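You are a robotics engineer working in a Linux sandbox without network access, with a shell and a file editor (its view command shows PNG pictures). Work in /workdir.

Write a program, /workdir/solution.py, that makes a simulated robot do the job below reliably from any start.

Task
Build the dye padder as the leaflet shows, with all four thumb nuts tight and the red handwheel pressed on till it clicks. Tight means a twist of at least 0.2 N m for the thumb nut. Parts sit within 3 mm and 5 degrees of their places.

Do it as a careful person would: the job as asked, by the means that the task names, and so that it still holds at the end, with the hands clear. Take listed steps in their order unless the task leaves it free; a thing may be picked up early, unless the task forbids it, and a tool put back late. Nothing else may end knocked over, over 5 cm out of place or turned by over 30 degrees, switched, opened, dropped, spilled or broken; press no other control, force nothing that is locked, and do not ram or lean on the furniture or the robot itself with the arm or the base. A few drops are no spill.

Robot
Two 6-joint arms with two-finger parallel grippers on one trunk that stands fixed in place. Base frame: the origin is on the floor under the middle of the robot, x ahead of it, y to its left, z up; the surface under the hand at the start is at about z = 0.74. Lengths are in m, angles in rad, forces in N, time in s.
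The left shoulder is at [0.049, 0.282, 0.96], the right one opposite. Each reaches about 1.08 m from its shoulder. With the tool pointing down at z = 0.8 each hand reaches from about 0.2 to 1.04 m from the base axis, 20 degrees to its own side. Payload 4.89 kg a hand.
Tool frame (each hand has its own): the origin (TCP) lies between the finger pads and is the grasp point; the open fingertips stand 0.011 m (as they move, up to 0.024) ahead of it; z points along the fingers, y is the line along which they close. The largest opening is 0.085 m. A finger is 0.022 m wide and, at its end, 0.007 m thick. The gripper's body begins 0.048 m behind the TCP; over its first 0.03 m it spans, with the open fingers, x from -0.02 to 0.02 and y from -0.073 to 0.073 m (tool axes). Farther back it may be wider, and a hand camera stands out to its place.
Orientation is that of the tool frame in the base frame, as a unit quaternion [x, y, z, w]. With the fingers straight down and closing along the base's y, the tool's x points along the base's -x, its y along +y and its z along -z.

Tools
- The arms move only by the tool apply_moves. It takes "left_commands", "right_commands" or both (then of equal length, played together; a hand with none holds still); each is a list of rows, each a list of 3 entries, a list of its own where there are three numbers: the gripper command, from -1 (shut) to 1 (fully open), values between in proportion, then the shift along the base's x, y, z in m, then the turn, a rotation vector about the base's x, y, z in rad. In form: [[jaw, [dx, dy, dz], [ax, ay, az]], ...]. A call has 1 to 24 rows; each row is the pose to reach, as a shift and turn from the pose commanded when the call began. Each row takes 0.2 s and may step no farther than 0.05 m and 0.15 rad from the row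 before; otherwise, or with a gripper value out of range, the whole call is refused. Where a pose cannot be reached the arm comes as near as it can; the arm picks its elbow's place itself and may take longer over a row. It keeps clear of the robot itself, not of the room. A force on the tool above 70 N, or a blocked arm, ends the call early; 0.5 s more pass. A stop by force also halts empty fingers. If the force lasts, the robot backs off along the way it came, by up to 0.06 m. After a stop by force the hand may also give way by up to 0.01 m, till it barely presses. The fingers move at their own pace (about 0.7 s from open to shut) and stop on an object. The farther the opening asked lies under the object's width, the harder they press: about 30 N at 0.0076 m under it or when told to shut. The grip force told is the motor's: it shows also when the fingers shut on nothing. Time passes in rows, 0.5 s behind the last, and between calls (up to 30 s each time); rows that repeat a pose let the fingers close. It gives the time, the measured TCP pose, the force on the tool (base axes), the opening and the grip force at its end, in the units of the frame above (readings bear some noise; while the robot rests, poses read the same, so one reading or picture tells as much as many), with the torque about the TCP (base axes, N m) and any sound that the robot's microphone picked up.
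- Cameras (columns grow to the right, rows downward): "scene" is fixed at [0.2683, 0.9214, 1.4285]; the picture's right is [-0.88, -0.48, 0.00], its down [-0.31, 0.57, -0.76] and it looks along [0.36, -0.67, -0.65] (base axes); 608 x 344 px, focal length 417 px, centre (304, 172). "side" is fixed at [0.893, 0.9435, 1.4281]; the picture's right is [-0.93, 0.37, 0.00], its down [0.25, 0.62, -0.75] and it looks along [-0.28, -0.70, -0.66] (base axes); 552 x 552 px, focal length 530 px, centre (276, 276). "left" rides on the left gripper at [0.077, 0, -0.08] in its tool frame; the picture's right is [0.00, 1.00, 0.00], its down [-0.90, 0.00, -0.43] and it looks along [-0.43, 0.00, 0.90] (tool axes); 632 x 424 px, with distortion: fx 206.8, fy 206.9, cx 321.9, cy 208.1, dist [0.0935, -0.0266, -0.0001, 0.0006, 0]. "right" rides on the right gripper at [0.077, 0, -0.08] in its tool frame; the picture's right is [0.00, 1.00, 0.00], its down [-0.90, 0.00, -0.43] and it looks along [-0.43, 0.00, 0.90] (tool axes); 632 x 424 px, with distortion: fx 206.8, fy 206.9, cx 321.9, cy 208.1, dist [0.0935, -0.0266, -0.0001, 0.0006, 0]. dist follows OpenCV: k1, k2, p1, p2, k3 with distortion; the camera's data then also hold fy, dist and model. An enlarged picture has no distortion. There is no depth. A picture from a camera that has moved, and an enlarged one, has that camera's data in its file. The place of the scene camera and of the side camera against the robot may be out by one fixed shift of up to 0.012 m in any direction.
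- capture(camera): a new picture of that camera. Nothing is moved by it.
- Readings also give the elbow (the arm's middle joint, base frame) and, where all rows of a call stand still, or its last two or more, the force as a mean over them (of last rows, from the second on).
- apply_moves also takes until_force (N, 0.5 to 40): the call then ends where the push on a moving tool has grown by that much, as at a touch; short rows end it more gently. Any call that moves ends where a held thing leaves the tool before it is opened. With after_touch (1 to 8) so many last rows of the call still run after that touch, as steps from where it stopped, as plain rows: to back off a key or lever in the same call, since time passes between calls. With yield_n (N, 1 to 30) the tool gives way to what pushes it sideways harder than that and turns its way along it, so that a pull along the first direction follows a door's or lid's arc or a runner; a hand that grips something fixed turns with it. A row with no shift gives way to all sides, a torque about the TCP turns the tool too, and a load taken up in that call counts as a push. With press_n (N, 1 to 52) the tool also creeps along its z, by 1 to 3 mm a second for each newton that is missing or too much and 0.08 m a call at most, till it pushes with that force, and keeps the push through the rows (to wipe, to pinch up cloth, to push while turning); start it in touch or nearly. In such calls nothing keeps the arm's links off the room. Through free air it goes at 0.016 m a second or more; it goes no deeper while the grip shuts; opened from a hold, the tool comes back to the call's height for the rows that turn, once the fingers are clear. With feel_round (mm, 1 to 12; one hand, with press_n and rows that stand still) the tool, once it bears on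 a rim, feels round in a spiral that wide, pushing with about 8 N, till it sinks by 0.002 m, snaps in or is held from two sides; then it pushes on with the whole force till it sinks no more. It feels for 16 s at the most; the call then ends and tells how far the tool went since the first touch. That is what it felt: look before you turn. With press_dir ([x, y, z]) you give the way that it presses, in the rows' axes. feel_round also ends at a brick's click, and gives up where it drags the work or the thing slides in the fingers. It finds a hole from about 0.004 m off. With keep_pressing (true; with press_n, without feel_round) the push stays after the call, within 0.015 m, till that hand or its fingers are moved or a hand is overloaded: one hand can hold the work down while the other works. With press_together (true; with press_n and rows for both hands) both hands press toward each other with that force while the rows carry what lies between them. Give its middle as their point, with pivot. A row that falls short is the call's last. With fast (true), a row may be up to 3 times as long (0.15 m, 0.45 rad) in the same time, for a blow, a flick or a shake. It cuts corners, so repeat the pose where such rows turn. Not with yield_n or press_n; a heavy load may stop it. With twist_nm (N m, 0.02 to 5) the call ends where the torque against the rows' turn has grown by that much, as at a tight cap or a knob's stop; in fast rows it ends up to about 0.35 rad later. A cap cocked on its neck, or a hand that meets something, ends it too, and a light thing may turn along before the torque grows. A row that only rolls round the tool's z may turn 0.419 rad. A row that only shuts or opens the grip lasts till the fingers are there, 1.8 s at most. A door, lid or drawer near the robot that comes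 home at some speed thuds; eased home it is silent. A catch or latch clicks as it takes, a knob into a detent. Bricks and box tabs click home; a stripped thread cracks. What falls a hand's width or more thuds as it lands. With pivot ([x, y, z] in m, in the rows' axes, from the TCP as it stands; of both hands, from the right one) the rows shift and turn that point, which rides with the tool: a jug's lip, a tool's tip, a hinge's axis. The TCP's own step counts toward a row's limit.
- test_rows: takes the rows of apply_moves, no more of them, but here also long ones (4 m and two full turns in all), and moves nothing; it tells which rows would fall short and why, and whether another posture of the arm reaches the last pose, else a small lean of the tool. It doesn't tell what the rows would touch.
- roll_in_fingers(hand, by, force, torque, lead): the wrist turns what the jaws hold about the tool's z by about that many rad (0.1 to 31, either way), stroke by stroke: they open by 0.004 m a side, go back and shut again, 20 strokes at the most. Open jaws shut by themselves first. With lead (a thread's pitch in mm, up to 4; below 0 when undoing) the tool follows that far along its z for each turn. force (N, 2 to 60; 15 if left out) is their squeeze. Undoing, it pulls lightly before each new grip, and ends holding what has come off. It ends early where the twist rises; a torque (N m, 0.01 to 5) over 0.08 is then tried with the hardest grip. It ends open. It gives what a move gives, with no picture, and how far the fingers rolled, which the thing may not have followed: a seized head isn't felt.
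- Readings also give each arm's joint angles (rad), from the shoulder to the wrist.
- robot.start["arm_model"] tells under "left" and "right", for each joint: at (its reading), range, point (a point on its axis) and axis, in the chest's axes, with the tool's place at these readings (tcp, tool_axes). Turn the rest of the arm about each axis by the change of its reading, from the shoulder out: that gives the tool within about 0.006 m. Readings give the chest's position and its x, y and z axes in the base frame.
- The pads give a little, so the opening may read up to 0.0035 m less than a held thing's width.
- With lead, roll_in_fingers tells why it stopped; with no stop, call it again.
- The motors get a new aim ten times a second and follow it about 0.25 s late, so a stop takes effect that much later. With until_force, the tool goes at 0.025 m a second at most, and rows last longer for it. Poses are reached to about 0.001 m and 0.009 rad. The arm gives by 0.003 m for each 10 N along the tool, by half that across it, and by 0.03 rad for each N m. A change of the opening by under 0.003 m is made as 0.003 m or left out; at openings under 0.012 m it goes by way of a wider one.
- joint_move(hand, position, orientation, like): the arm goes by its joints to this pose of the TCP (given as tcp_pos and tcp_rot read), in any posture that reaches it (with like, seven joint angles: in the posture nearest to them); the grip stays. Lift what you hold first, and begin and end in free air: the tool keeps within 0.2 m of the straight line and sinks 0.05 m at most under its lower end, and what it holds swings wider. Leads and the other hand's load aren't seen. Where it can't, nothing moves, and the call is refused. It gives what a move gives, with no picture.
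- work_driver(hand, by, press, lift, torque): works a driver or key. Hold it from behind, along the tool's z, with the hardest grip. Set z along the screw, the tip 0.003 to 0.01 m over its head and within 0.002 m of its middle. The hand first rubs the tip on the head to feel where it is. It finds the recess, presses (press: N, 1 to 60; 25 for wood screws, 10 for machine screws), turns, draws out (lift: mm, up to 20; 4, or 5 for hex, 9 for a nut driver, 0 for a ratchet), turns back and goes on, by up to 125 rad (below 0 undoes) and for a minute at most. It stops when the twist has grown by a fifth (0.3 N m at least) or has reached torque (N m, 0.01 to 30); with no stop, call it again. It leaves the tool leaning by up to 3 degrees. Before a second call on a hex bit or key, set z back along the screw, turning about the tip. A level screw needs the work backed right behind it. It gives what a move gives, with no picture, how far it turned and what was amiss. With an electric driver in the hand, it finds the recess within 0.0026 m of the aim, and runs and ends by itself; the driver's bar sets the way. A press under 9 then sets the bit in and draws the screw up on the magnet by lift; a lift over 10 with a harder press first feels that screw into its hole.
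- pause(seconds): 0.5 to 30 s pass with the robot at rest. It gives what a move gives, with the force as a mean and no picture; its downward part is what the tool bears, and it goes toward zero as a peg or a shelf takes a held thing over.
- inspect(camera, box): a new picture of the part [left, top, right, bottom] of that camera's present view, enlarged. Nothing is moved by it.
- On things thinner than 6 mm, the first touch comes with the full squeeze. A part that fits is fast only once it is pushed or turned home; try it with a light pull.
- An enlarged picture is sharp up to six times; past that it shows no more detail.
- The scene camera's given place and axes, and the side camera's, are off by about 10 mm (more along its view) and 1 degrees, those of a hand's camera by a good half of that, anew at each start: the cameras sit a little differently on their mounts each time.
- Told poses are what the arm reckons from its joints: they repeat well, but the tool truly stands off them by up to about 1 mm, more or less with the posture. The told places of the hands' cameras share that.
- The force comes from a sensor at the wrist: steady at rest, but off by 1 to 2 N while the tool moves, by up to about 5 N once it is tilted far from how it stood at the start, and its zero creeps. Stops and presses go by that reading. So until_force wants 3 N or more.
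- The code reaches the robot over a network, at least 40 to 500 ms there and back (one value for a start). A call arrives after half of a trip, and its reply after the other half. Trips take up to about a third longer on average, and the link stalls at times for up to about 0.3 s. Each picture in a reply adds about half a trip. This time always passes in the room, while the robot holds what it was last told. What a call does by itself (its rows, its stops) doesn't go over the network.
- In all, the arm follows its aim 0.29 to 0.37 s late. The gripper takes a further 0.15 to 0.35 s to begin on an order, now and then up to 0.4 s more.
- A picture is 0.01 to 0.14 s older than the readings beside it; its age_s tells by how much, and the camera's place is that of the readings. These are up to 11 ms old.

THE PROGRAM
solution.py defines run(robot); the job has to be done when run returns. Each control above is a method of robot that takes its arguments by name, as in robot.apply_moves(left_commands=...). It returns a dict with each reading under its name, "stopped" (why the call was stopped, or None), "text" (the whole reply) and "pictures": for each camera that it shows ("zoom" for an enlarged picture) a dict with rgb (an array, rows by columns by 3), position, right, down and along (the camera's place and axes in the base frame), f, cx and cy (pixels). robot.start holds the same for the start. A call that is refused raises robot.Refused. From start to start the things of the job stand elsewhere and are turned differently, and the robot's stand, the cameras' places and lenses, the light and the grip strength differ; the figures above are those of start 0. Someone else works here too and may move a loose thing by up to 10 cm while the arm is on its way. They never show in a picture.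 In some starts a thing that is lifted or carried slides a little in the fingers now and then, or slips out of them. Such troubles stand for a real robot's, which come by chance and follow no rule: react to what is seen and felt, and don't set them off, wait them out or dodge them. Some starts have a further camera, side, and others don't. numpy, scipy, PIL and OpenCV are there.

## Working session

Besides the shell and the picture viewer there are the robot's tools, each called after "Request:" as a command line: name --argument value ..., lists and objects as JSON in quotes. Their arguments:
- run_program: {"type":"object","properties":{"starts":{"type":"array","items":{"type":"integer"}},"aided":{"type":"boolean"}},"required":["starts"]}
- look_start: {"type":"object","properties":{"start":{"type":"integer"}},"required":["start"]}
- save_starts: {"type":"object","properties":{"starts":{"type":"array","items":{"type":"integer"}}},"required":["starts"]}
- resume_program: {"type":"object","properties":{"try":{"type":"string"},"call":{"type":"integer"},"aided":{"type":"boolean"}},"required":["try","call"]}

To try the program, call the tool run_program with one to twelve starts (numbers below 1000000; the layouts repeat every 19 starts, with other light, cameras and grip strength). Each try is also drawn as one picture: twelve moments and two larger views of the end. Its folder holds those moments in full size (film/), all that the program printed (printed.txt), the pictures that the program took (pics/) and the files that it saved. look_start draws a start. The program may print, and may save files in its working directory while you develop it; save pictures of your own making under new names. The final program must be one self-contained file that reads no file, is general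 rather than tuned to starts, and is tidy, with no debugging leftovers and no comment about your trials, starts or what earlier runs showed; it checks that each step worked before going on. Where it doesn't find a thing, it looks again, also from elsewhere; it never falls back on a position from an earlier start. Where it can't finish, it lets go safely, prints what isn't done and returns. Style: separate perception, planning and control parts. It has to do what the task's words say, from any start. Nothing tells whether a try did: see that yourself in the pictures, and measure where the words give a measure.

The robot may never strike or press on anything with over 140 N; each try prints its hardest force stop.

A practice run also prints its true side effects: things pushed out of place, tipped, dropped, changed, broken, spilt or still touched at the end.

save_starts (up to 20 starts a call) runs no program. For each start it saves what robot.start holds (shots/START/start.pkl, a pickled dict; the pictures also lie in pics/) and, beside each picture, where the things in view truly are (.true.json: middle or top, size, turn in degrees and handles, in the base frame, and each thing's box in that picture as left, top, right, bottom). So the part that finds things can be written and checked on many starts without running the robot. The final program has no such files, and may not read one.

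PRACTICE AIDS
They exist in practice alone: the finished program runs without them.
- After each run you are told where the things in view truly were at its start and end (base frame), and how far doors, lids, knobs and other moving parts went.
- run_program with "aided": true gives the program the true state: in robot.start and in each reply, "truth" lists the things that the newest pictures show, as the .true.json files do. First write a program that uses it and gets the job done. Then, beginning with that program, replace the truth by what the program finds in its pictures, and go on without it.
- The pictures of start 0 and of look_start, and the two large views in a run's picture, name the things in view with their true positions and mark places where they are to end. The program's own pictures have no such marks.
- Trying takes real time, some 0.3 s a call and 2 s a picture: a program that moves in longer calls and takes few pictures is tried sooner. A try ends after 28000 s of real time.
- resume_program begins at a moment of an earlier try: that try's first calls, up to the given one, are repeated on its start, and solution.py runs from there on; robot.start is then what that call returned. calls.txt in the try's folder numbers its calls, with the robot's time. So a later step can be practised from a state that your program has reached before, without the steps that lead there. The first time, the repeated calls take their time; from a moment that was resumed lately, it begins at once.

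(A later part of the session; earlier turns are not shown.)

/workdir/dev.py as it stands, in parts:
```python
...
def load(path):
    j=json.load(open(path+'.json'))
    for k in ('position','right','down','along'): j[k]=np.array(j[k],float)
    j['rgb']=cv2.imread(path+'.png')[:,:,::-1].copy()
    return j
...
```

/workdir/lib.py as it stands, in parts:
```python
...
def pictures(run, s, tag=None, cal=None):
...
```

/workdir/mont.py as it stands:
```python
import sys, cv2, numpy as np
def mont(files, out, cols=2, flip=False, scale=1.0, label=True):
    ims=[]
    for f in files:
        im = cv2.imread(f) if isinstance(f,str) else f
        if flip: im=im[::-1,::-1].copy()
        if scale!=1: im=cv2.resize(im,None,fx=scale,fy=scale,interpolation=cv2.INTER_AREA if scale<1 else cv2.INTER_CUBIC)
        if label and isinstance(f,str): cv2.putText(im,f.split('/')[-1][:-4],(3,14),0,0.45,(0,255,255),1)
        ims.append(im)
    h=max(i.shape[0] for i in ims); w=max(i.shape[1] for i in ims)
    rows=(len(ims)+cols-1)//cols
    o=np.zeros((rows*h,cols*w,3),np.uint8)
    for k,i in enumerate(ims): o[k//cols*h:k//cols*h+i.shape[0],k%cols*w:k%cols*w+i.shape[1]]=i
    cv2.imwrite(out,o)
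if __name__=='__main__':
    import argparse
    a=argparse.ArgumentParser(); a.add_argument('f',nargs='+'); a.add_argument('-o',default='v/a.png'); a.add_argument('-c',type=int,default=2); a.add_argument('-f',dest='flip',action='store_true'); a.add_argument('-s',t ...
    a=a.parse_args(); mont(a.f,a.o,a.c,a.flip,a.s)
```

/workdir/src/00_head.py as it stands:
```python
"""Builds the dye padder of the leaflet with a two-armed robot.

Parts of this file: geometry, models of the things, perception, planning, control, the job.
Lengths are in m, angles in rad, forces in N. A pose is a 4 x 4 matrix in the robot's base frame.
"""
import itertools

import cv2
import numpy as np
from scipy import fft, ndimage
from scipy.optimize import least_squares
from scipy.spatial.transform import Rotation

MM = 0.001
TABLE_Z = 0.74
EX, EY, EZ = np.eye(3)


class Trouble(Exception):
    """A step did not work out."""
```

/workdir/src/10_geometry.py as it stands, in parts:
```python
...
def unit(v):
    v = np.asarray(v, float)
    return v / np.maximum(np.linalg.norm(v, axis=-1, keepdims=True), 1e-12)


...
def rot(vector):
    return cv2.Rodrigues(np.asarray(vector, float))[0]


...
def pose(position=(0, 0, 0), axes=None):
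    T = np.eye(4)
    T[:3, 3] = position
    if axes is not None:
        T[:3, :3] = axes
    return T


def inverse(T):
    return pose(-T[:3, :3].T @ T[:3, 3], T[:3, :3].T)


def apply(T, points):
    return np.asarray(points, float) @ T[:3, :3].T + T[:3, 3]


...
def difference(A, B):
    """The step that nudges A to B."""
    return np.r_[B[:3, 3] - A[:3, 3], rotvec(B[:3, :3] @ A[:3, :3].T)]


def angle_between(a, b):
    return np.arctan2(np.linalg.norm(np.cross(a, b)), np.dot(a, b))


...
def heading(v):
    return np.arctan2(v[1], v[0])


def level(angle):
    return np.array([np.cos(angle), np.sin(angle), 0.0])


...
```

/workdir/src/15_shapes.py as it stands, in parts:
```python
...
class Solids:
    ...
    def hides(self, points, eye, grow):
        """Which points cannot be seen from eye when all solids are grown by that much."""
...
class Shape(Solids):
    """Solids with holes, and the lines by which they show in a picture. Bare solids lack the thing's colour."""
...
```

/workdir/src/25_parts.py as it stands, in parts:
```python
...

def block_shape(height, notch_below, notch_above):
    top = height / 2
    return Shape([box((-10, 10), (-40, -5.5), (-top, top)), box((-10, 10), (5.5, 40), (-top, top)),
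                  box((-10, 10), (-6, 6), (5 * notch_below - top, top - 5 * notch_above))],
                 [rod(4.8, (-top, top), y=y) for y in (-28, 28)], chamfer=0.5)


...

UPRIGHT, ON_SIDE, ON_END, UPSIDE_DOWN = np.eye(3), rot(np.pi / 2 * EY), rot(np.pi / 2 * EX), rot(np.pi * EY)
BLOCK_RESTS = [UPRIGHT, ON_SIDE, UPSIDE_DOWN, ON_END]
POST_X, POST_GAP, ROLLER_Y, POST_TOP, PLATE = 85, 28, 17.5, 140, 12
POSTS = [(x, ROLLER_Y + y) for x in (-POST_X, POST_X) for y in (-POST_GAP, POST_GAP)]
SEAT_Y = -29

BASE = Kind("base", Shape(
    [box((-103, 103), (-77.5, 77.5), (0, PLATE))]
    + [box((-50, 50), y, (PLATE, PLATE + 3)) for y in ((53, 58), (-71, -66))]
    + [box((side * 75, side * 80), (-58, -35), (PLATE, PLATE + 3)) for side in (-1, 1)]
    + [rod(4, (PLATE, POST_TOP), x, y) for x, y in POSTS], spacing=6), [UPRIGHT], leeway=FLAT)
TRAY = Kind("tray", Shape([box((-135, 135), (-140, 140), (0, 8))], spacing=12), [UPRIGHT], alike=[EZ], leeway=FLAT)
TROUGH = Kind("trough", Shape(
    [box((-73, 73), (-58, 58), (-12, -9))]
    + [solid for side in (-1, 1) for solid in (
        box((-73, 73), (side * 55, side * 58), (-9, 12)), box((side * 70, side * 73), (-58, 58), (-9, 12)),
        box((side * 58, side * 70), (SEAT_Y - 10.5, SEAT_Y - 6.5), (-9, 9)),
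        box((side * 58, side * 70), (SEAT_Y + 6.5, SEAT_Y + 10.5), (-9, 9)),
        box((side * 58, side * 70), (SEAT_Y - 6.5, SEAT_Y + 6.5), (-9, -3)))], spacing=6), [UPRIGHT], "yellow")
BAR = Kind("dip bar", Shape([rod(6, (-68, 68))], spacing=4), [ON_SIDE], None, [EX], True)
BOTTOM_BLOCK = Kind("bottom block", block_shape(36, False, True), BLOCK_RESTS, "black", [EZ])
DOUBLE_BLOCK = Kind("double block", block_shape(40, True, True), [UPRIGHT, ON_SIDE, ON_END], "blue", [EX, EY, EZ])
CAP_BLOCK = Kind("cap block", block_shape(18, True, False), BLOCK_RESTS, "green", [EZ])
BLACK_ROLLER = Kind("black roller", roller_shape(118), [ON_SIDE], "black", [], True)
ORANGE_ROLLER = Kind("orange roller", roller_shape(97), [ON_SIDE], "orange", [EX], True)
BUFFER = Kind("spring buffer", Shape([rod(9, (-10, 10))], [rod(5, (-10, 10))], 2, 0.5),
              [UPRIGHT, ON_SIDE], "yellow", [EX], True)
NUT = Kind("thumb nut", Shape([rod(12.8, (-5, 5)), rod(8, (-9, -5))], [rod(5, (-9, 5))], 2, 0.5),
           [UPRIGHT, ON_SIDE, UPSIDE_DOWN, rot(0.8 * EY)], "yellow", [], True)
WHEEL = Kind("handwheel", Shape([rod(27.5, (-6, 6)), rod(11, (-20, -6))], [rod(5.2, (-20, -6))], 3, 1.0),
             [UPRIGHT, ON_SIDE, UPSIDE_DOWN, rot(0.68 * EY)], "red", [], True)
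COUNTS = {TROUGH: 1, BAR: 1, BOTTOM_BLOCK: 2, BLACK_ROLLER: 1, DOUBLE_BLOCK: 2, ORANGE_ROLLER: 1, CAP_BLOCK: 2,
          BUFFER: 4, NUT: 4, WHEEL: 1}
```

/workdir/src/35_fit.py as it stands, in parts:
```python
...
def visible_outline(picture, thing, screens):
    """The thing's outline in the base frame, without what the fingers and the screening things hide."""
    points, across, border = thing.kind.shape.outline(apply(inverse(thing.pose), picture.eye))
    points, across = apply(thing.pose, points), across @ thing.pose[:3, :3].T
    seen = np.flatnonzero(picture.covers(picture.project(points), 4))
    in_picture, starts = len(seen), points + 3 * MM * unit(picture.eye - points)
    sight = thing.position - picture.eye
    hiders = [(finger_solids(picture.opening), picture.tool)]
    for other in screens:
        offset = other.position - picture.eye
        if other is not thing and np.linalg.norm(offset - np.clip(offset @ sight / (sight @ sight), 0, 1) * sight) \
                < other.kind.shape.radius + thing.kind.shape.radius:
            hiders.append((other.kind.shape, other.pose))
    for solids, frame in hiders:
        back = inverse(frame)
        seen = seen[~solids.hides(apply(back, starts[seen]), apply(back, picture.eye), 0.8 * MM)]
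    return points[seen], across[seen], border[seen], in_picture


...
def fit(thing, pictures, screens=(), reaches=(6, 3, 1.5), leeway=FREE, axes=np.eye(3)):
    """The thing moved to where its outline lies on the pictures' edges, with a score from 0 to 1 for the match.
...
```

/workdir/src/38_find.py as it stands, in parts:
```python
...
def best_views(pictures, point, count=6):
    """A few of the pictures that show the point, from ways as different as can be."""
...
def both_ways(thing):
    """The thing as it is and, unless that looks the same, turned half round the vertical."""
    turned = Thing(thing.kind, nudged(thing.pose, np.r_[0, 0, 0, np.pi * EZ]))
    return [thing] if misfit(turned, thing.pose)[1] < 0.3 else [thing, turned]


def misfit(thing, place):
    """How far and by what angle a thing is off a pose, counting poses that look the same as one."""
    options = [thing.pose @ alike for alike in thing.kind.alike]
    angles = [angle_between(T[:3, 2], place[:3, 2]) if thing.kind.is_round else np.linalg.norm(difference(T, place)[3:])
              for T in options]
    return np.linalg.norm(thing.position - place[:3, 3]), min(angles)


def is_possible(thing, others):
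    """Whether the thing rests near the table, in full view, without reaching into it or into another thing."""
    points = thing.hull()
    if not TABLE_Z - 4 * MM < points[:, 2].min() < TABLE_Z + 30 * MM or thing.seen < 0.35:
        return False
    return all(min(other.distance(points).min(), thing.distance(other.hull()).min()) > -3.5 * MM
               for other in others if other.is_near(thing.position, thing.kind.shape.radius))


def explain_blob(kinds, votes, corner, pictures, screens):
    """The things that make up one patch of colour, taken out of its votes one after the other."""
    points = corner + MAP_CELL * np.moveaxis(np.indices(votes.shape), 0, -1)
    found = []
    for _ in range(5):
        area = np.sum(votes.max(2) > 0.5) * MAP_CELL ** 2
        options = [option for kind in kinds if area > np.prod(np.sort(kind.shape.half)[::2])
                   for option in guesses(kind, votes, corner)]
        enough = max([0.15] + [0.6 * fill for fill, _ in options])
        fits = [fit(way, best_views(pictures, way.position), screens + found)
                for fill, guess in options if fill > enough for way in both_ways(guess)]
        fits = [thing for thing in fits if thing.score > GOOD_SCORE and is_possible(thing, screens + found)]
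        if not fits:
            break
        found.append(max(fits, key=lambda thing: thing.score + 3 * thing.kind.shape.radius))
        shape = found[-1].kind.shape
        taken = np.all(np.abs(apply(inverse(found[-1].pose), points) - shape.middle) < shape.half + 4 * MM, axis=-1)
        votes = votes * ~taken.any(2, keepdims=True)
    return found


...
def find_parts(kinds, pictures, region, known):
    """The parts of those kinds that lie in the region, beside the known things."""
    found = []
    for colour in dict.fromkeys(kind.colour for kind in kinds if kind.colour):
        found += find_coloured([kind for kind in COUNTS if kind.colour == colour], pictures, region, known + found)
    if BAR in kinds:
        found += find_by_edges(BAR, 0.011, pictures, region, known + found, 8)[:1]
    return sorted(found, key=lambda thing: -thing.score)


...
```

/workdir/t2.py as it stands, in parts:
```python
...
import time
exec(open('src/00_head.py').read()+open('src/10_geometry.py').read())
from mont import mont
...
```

View /workdir/v/a.png

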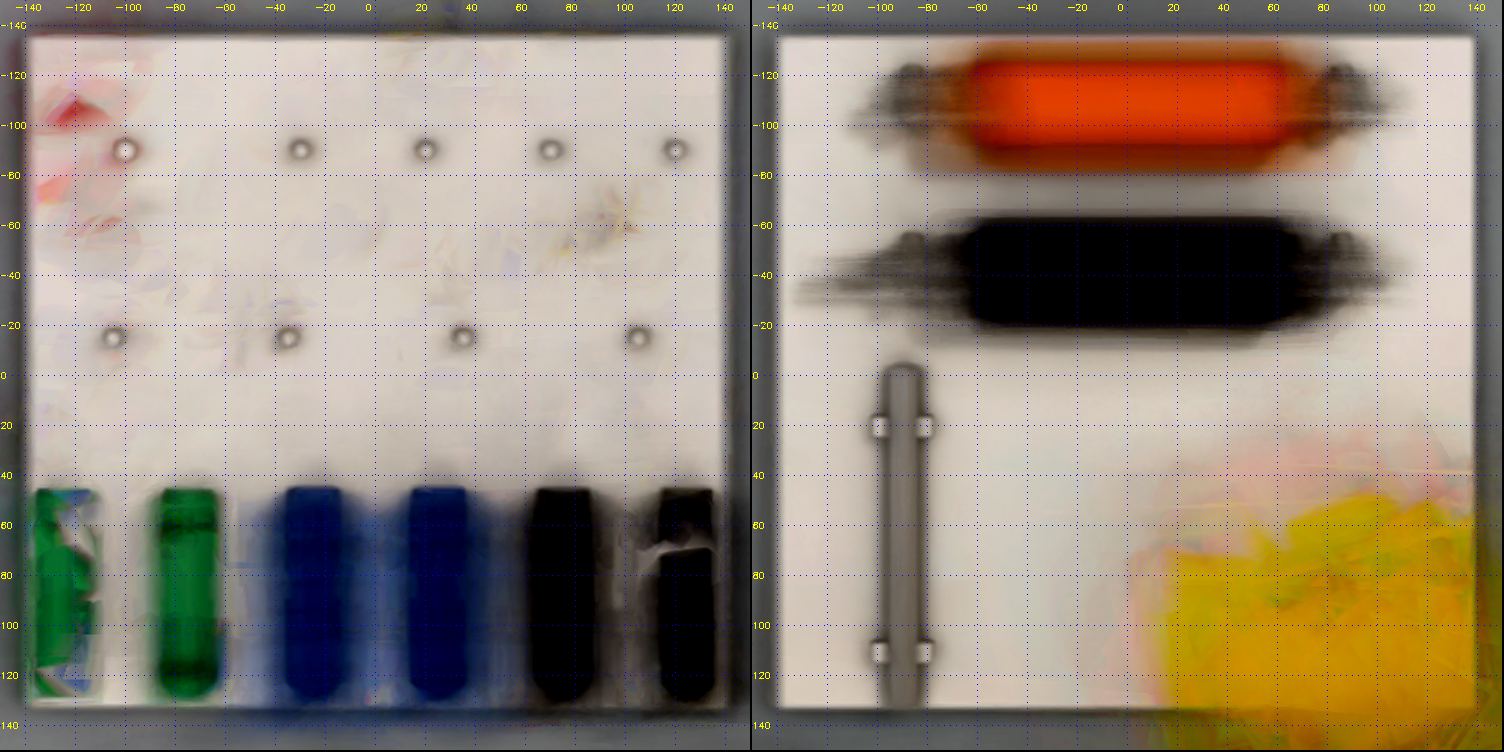

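```bash
cd /workdir; python - <<'E'
def sub(f,a,b,c=1):
    s=open(f).read(); assert s.count(a)>=1,(f,a); open(f,'w').write(s.replace(a,b) if c==0 else s.replace(a,b,c))
sub('src/00_head.py','import itertools\n','import functools\nimport itertools\nfrom typing import NamedTuple\n')
E
cat > src/18_things.py <<'E'


FREE = np.array([0.05, 0.05, 0.05, 1, 1, 1])
FLAT = np.array([0.05, 0.05, 0.0003, 0.001, 0.001, 1])


class Kind:
    """One sort of thing.

    rests are the ways it can lie, alike the axes of half turns that leave it the same, and pinches its pairs of
    faces for the fingers, each as a box between them and the axis across it. A round thing's axis is its z.
    """

    def __init__(self, name, shape, rests=(), colour=None, alike=(), is_round=False, pinches=(), leeway=FREE):
        self.name, self.shape, self.rests, self.colour, self.is_round = name, shape, rests, colour, is_round
        self.pinches, self.leeway = pinches, leeway
        self.alike = [np.eye(4)] + [pose(axes=rot(np.pi * axis)) for axis in alike]


class Thing:
    """A thing at a pose. A fit adds how well it matched the pictures and which part of its outline was seen."""

    def __init__(self, kind, place):
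        self.kind, self.pose, self.score, self.seen = kind, place, 0.0, 0.0

    @property
    def position(self):
        return self.pose[:3, 3]

    def hull(self):
        return apply(self.pose, self.kind.shape.hull)

    def is_near(self, point, distance):
        return np.linalg.norm(point - self.position) < distance + self.kind.shape.radius

    def distance(self, points):
        return self.kind.shape.distance(apply(inverse(self.pose), points))

    def gap(self, other, enough):
        """The distance between two things, up to enough; below zero where they overlap."""
        if other.is_near(self.position, self.kind.shape.radius + enough):
            for a, b in ((self, other), (other, self)):
                points = apply(inverse(a.pose) @ b.pose, b.kind.shape.hull)
                near = points[np.all(np.abs(points - a.kind.shape.middle) < a.kind.shape.half + enough, axis=1)]
                if len(near):
                    enough = min(enough, a.kind.shape.distance(near).min())
        return enough

    def misfit(self, place):
        """How far and by what angle the thing is off a pose, counting poses that look the same as one."""
        angles = [angle_between(T[:3, 2], place[:3, 2]) if self.kind.is_round
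                  else np.linalg.norm(difference(T, place)[3:]) for T in self.pose @ self.kind.alike]
        return np.linalg.norm(self.position - place[:3, 3]), min(angles)
E
cat > src/20_robot.py <<'E'


# ---------------------------------------------------------------------------------------------
# Models: the robot
# ---------------------------------------------------------------------------------------------

SIDES = {"left": 1, "right": -1}
FULL_OPENING = 0.0853
CAMERA_MOUNT = pose([0.077, 0, -0.08], np.array([[0, 1, 0], [-0.9026, 0, -0.4305], [-0.4305, 0, 0.9026]]).T)


def tip_ahead(opening):
    """How far the fingertips stand ahead of the TCP."""
    return np.sqrt(0.0575 ** 2 - (0.037 - (FULL_OPENING - opening) / 2) ** 2) - 0.033


def finger_solids(opening):
    """The boxes that make up both fingers and their links, in the tool's frame."""
    half, tip = opening / 2 / MM, tip_ahead(opening) / MM
    solids = [((-11, 11), (half, half + 7), (tip - 38, tip)), ((-11, 11), (half + 6, half + 13), (tip - 42, tip - 7)),
              ((-15, 15), (half + 1, half + 14), (tip - 52, tip - 38))]
    for width, start, end in ((19.5, (half + 7.5, tip - 45), (13, -77)), (13, (half + 12, tip - 47), (half + 25, tip - 51)),
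                              (13, (half + 25, tip - 51), (55 + half / 5, -64 - half / 2))):
        solids += [((-width, width), (y - 6, y + 6), (z - 6, z + 6)) for y, z in np.linspace(start, end, 4)]
    return [box(x, np.multiply(side, y), z) for x, y, z in solids for side in (-1, 1)]


@functools.cache
def gripper_kind(millimetres, whole):
    body = [box((-20, 20), (-24, 24), (-84, -48)), box((-20, 20), (-50, 50), (-102, -70)), rod(40, (-200, -100)),
            box((-55, 0), (-18, 18), (-121, -84)), box((20, 70), (-14, 14), (-126, -98)),
            box((62, 101), (-14, 14), (-117, -83))]
    return Kind("gripper", Shape(finger_solids(millimetres * MM) + (body if whole else []), spacing=6))


def gripper(tool, opening, whole=True):
    """The gripper with its camera, or its fingers alone, as a thing."""
    return Thing(gripper_kind(round(opening / MM), whole), tool)


def arm_root(side):
    return np.array([0.06, 0.42 * side, 0.96])


class Arm:
    """How an arm stands, elbow up, with its tool at a pose."""

    def __init__(self, side, tool):
        root, wrist = arm_root(side), tool[:3, 3] - 0.242 * tool[:3, 2]
        radius = np.linalg.norm((wrist - root)[:2])
        self.heading = heading(wrist - root) + side * np.arcsin(min(1.0, 0.134 / radius))
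        left = level(self.heading + np.pi / 2)
        outward = np.cross(tool[:3, 2], left)
        knuckle = wrist - 0.1 * unit(outward)
        self.span = np.hypot((knuckle - root) @ level(self.heading), knuckle[2] - root[2])
        self.roll = np.arctan2(np.cross(outward, tool[:3, 0]) @ tool[:3, 2], -outward @ tool[:3, 0])
        self.joints = np.array([wrist, knuckle, knuckle + 0.13 * side * left])
        self.reaches = (0.22 < self.span < 0.8 and abs(self.roll) < 2.9 and np.linalg.norm(outward) > 0.4
                        and radius > 0.22 and min(wrist[0], tool[0, 3]) > 0.2)
E
python - <<'E'
s=open('/workdir/src/25_parts.py').read()
a=s.index('FREE = '); b=s.index('def block_shape')
s=s[:a].rstrip('\n')+'\n\n'+s[b:]
a=s.index('def block_shape')
s=s[:a]+'''UPRIGHT, ON_SIDE, ON_END, UPSIDE_DOWN = np.eye(3), rot(np.pi / 2 * EY), rot(np.pi / 2 * EX), rot(np.pi * EY)
POST_X, POST_GAP, ROLLER_Y, POST_TOP, PLATE = 85, 28, 17.5, 140, 12
POSTS = [(x, ROLLER_Y + y) for x in (-POST_X, POST_X) for y in (-POST_GAP, POST_GAP)]
TROUGH_Y, SEAT_Y = -6.5, -29


def block_kind(name, colour, height, notch_below, notch_above):
    top = height / 2
    shape = Shape([box((-10, 10), (-40, -5.5), (-top, top)), box((-10, 10), (5.5, 40), (-top, top)),
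                   box((-10, 10), (-6, 6), (5 * notch_below - top, top - 5 * notch_above))],
                  [rod(4.8, (-top, top), y=y) for y in (-POST_GAP, POST_GAP)], chamfer=0.5)
    even = notch_below == notch_above
    return Kind(name, shape, [UPRIGHT, ON_SIDE, ON_END] + [UPSIDE_DOWN] * (not even), colour, [EZ] + [EX, EY] * even,
                pinches=[(box((-10, 10), (-40, 40), (-top, top)), axis) for axis in range(3)])


def round_kind(name, colour, shape, rests, even, radius, length):
    """A round thing that is gripped across a part of that radius and length."""
    pinch = box((-radius / 3, radius / 3), (-radius, radius), (-length / 2, length / 2))
    return Kind(name, shape, rests, colour, [EX] * even, True, [(pinch, 1)])


def roller_kind(colour, long_end):
    shape = Shape([rod(20, (-64, 64))], spacing=4, chamfer=0.3, bare=[rod(8, (-74, 74)), rod(5, (-97, long_end))])
    return round_kind(f"{colour} roller", colour, shape, [ON_SIDE], long_end == 97, 20, 128)


BASE = Kind("base", Shape(
    [box((-103, 103), (-77.5, 77.5), (0, PLATE))]
    + [box((-50, 50), y, (PLATE, PLATE + 3)) for y in ((53, 58), (-71, -66))]
    + [box((side * 75, side * 80), (-58, -35), (PLATE, PLATE + 3)) for side in (-1, 1)]
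    + [rod(4, (PLATE, POST_TOP), x, y) for x, y in POSTS], spacing=6), [UPRIGHT], leeway=FLAT)
TRAY_PLATE = box((-135, 135), (-140, 140), (0, 8))
TRAY = Kind("tray", Shape([TRAY_PLATE], spacing=12), [UPRIGHT], alike=[EZ], leeway=FLAT)
PEG_TRAY = Kind("peg tray", Shape(
    [TRAY_PLATE, rod(4, (8, 18), -90, -100)] + [rod(3, (8, 18), -90, y) for y in (-30, 20, 70, 120)]
    + [rod(3, (8, 16), -15, y) for y in (-105, -35, 35, 105)], spacing=12), leeway=FLAT)
SADDLE_TRAY = Kind("saddle tray", Shape(
    [TRAY_PLATE] + [box((x - 13, x + 13), (y - 4, y + 4), (8, 25)) for x in (-110, -42) for y in (-85, 85)]
    + [box((x - 4, x + 4), (y - 2.5, y + 2.5), (8, 15)) for x in (20, 110) for y in (-99, -81)], spacing=6), leeway=FLAT)
TROUGH = Kind("trough", Shape(
    [box((-73, 73), (-58, 58), (-12, -9))]
    + [solid for side in (-1, 1) for solid in (
        box((-73, 73), (side * 55, side * 58), (-9, 12)), box((side * 70, side * 73), (-58, 58), (-9, 12)),
        box((side * 58, side * 70), (SEAT_Y - 10.5, SEAT_Y - 6.5), (-9, 9)),
        box((side * 58, side * 70), (SEAT_Y + 6.5, SEAT_Y + 10.5), (-9, 9)),
        box((side * 58, side * 70), (SEAT_Y - 6.5, SEAT_Y + 6.5), (-9, -3)))], spacing=6), [UPRIGHT], "yellow",
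    pinches=[(box((-40, 40), (side * 55, side * 58), (-9, 12)), 1) for side in (-1, 1)])
BAR = round_kind("dip bar", None, Shape([rod(6, (-68, 68))], spacing=4), [ON_SIDE], True, 6, 100)
BOTTOM_BLOCK = block_kind("bottom block", "black", 36, False, True)
DOUBLE_BLOCK = block_kind("double block", "blue", 40, True, True)
CAP_BLOCK = block_kind("cap block", "green", 18, True, False)
BLACK_ROLLER = roller_kind("black", 118)
ORANGE_ROLLER = roller_kind("orange", 97)
BUFFER = round_kind("spring buffer", "yellow", Shape([rod(9, (-10, 10))], [rod(5, (-10, 10))], 2, 0.5),
                    [UPRIGHT, ON_SIDE], True, 9, 20)
NUT = round_kind("thumb nut", "yellow", Shape([rod(12.8, (-5, 5)), rod(8, (-9, -5))], [rod(5, (-9, 5))], 2, 0.5),
                 [UPRIGHT, ON_SIDE, UPSIDE_DOWN, rot(0.8 * EY)], False, 12.8, 10)
WHEEL = round_kind("handwheel", "red", Shape([rod(27.5, (-6, 6)), rod(11, (-20, -6))], [rod(5.2, (-20, -6))], 3, 1.0),
                   [UPRIGHT, ON_SIDE, UPSIDE_DOWN, rot(0.68 * EY)], False, 27.5, 12)


class Seat(NamedTuple):
    """A part's place in the finished padder, in the frame of its base."""
    kind: Kind
    pose: np.ndarray


def seats(kind, spots, height, axes=UPRIGHT):
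    return [Seat(kind, pose(np.array([x, y, height]) * MM, axes)) for x, y in spots]


BEARINGS = [(-POST_X, ROLLER_Y), (POST_X, ROLLER_Y)]
LEAFLET = (seats(TROUGH, [(0, TROUGH_Y)], 24) + seats(BAR, [(0, TROUGH_Y + SEAT_Y)], 27, ON_SIDE)
           + seats(BOTTOM_BLOCK, BEARINGS, 30) + seats(BLACK_ROLLER, [(0, ROLLER_Y)], 48, ON_SIDE)
           + seats(DOUBLE_BLOCK, BEARINGS, 68) + seats(ORANGE_ROLLER, [(0, ROLLER_Y)], 88, ON_SIDE)
           + seats(CAP_BLOCK, BEARINGS, 97) + seats(BUFFER, POSTS, 116) + seats(NUT, POSTS, 135)
           + seats(WHEEL, [(124, ROLLER_Y)], 48, ON_SIDE))
PARTS = list(dict.fromkeys(seat.kind for seat in LEAFLET))
'''
open('/workdir/src/25_parts.py','w').write(s)
def sub(f,a,b,c=1):
    s=open(f).read(); assert s.count(a)>=1,(f,a); open(f,'w').write(s.replace(a,b) if c==0 else s.replace(a,b,c))
sub('/workdir/src/35_fit.py','''    hiders = [(finger_solids(picture.opening), picture.tool)]
''','''    hiders = [gripper(picture.tool, picture.opening, whole=False)]
''')
sub('/workdir/src/35_fit.py','''            hiders.append((other.kind.shape, other.pose))
    for solids, frame in hiders:
        back = inverse(frame)
        seen = seen[~solids.hides(''','''            hiders.append(other)
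    for other in hiders:
        back = inverse(other.pose)
        seen = seen[~other.kind.shape.hides(''')
f='/workdir/src/38_find.py'
s=open(f).read()
a=s.index('def misfit'); b=s.index('def is_possible'); s=s[:a]+s[b:]
s=s.replace('misfit(turned, thing.pose)','turned.misfit(thing.pose)').replace('for kind in COUNTS if','for kind in PARTS if')
s=s.replace('''    return all(min(other.distance(points).min(), thing.distance(other.hull()).min()) > -3.5 * MM
               for other in others if other.is_near(thing.position, thing.kind.shape.radius))''','''    return all(thing.gap(other, 0) > -3.5 * MM for other in others)''')
s=s.replace('''        taken = np.all(np.abs(apply(inverse(found[-1].pose), points) - shape.middle) < shape.half + 4 * MM, axis=-1)
''','''        inside = np.abs(apply(inverse(found[-1].pose), points) - shape.middle)
        taken = np.all(inside < shape.half + 3 * MM + 0.1 * shape.radius, axis=-1)
''')
open(f,'w').write(s)
E
cat > t12.py <<'E'
from lib import *
for s in range(0,19):
    S=pictures('008' if s<10 else '009',s,'survey')
    K=[T for n,T,_ in pickle.load(open(f'v/things{s}.pkl','rb')) if n=='tray']
    K.sort(key=lambda T:T[1,3]); o=''
    for T in K:
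        if T[0,0]<0: T=T@pose(axes=rot(np.pi*EZ))
        V=best_views(S,T[:3,3],8)
        o+=' | '+' '.join('%.2f'%fit(w,V,(),(1.5,),FLAT/30).score for k in(PEG_TRAY,SADDLE_TRAY) for w in both_ways(Thing(k,T)))
    print(s,o)
E
python t12.py
```

```text
0  | 0.75 0.37 0.53 0.54 | 0.41 0.31 0.61 0.53
1  | 0.61 0.29 0.41 0.49 | 0.33 0.26 0.58 0.50
2  | 0.62 0.32 0.44 0.47 | 0.38 0.28 0.60 0.52
3  | 0.70 0.34 0.48 0.46 | 0.41 0.28 0.58 0.49
4  | 0.67 0.33 0.46 0.51 | 0.39 0.29 0.68 0.57
5  | 0.68 0.33 0.47 0.50 | 0.44 0.34 0.69 0.63
6  | 0.66 0.30 0.41 0.46 | 0.43 0.32 0.63 0.53
7  | 0.65 0.34 0.42 0.51 | 0.36 0.28 0.62 0.53
8  | 0.69 0.27 0.46 0.49 | 0.36 0.32 0.71 0.66
9  | 0.72 0.36 0.50 0.50 | 0.43 0.36 0.66 0.56
10  | 0.64 0.22 0.44 0.41 | 0.41 0.29 0.65 0.56
11  | 0.68 0.37 0.49 0.50 | 0.37 0.40 0.65 0.58
12  | 0.66 0.32 0.42 0.45 | 0.39 0.31 0.67 0.56
13  | 0.68 0.38 0.56 0.56 | 0.46 0.34 0.66 0.58
14  | 0.61 0.32 0.47 0.46 | 0.43 0.31 0.65 0.59
15  | 0.67 0.31 0.46 0.48 | 0.45 0.31 0.69 0.60
16  | 0.67 0.32 0.41 0.42 | 0.37 0.23 0.60 0.50
17  | 0.69 0.38 0.42 0.47 | 0.32 0.24 0.59 0.51
18  | 0.62 0.34 0.50 0.45 | 0.42 0.39 0.65 0.57
```

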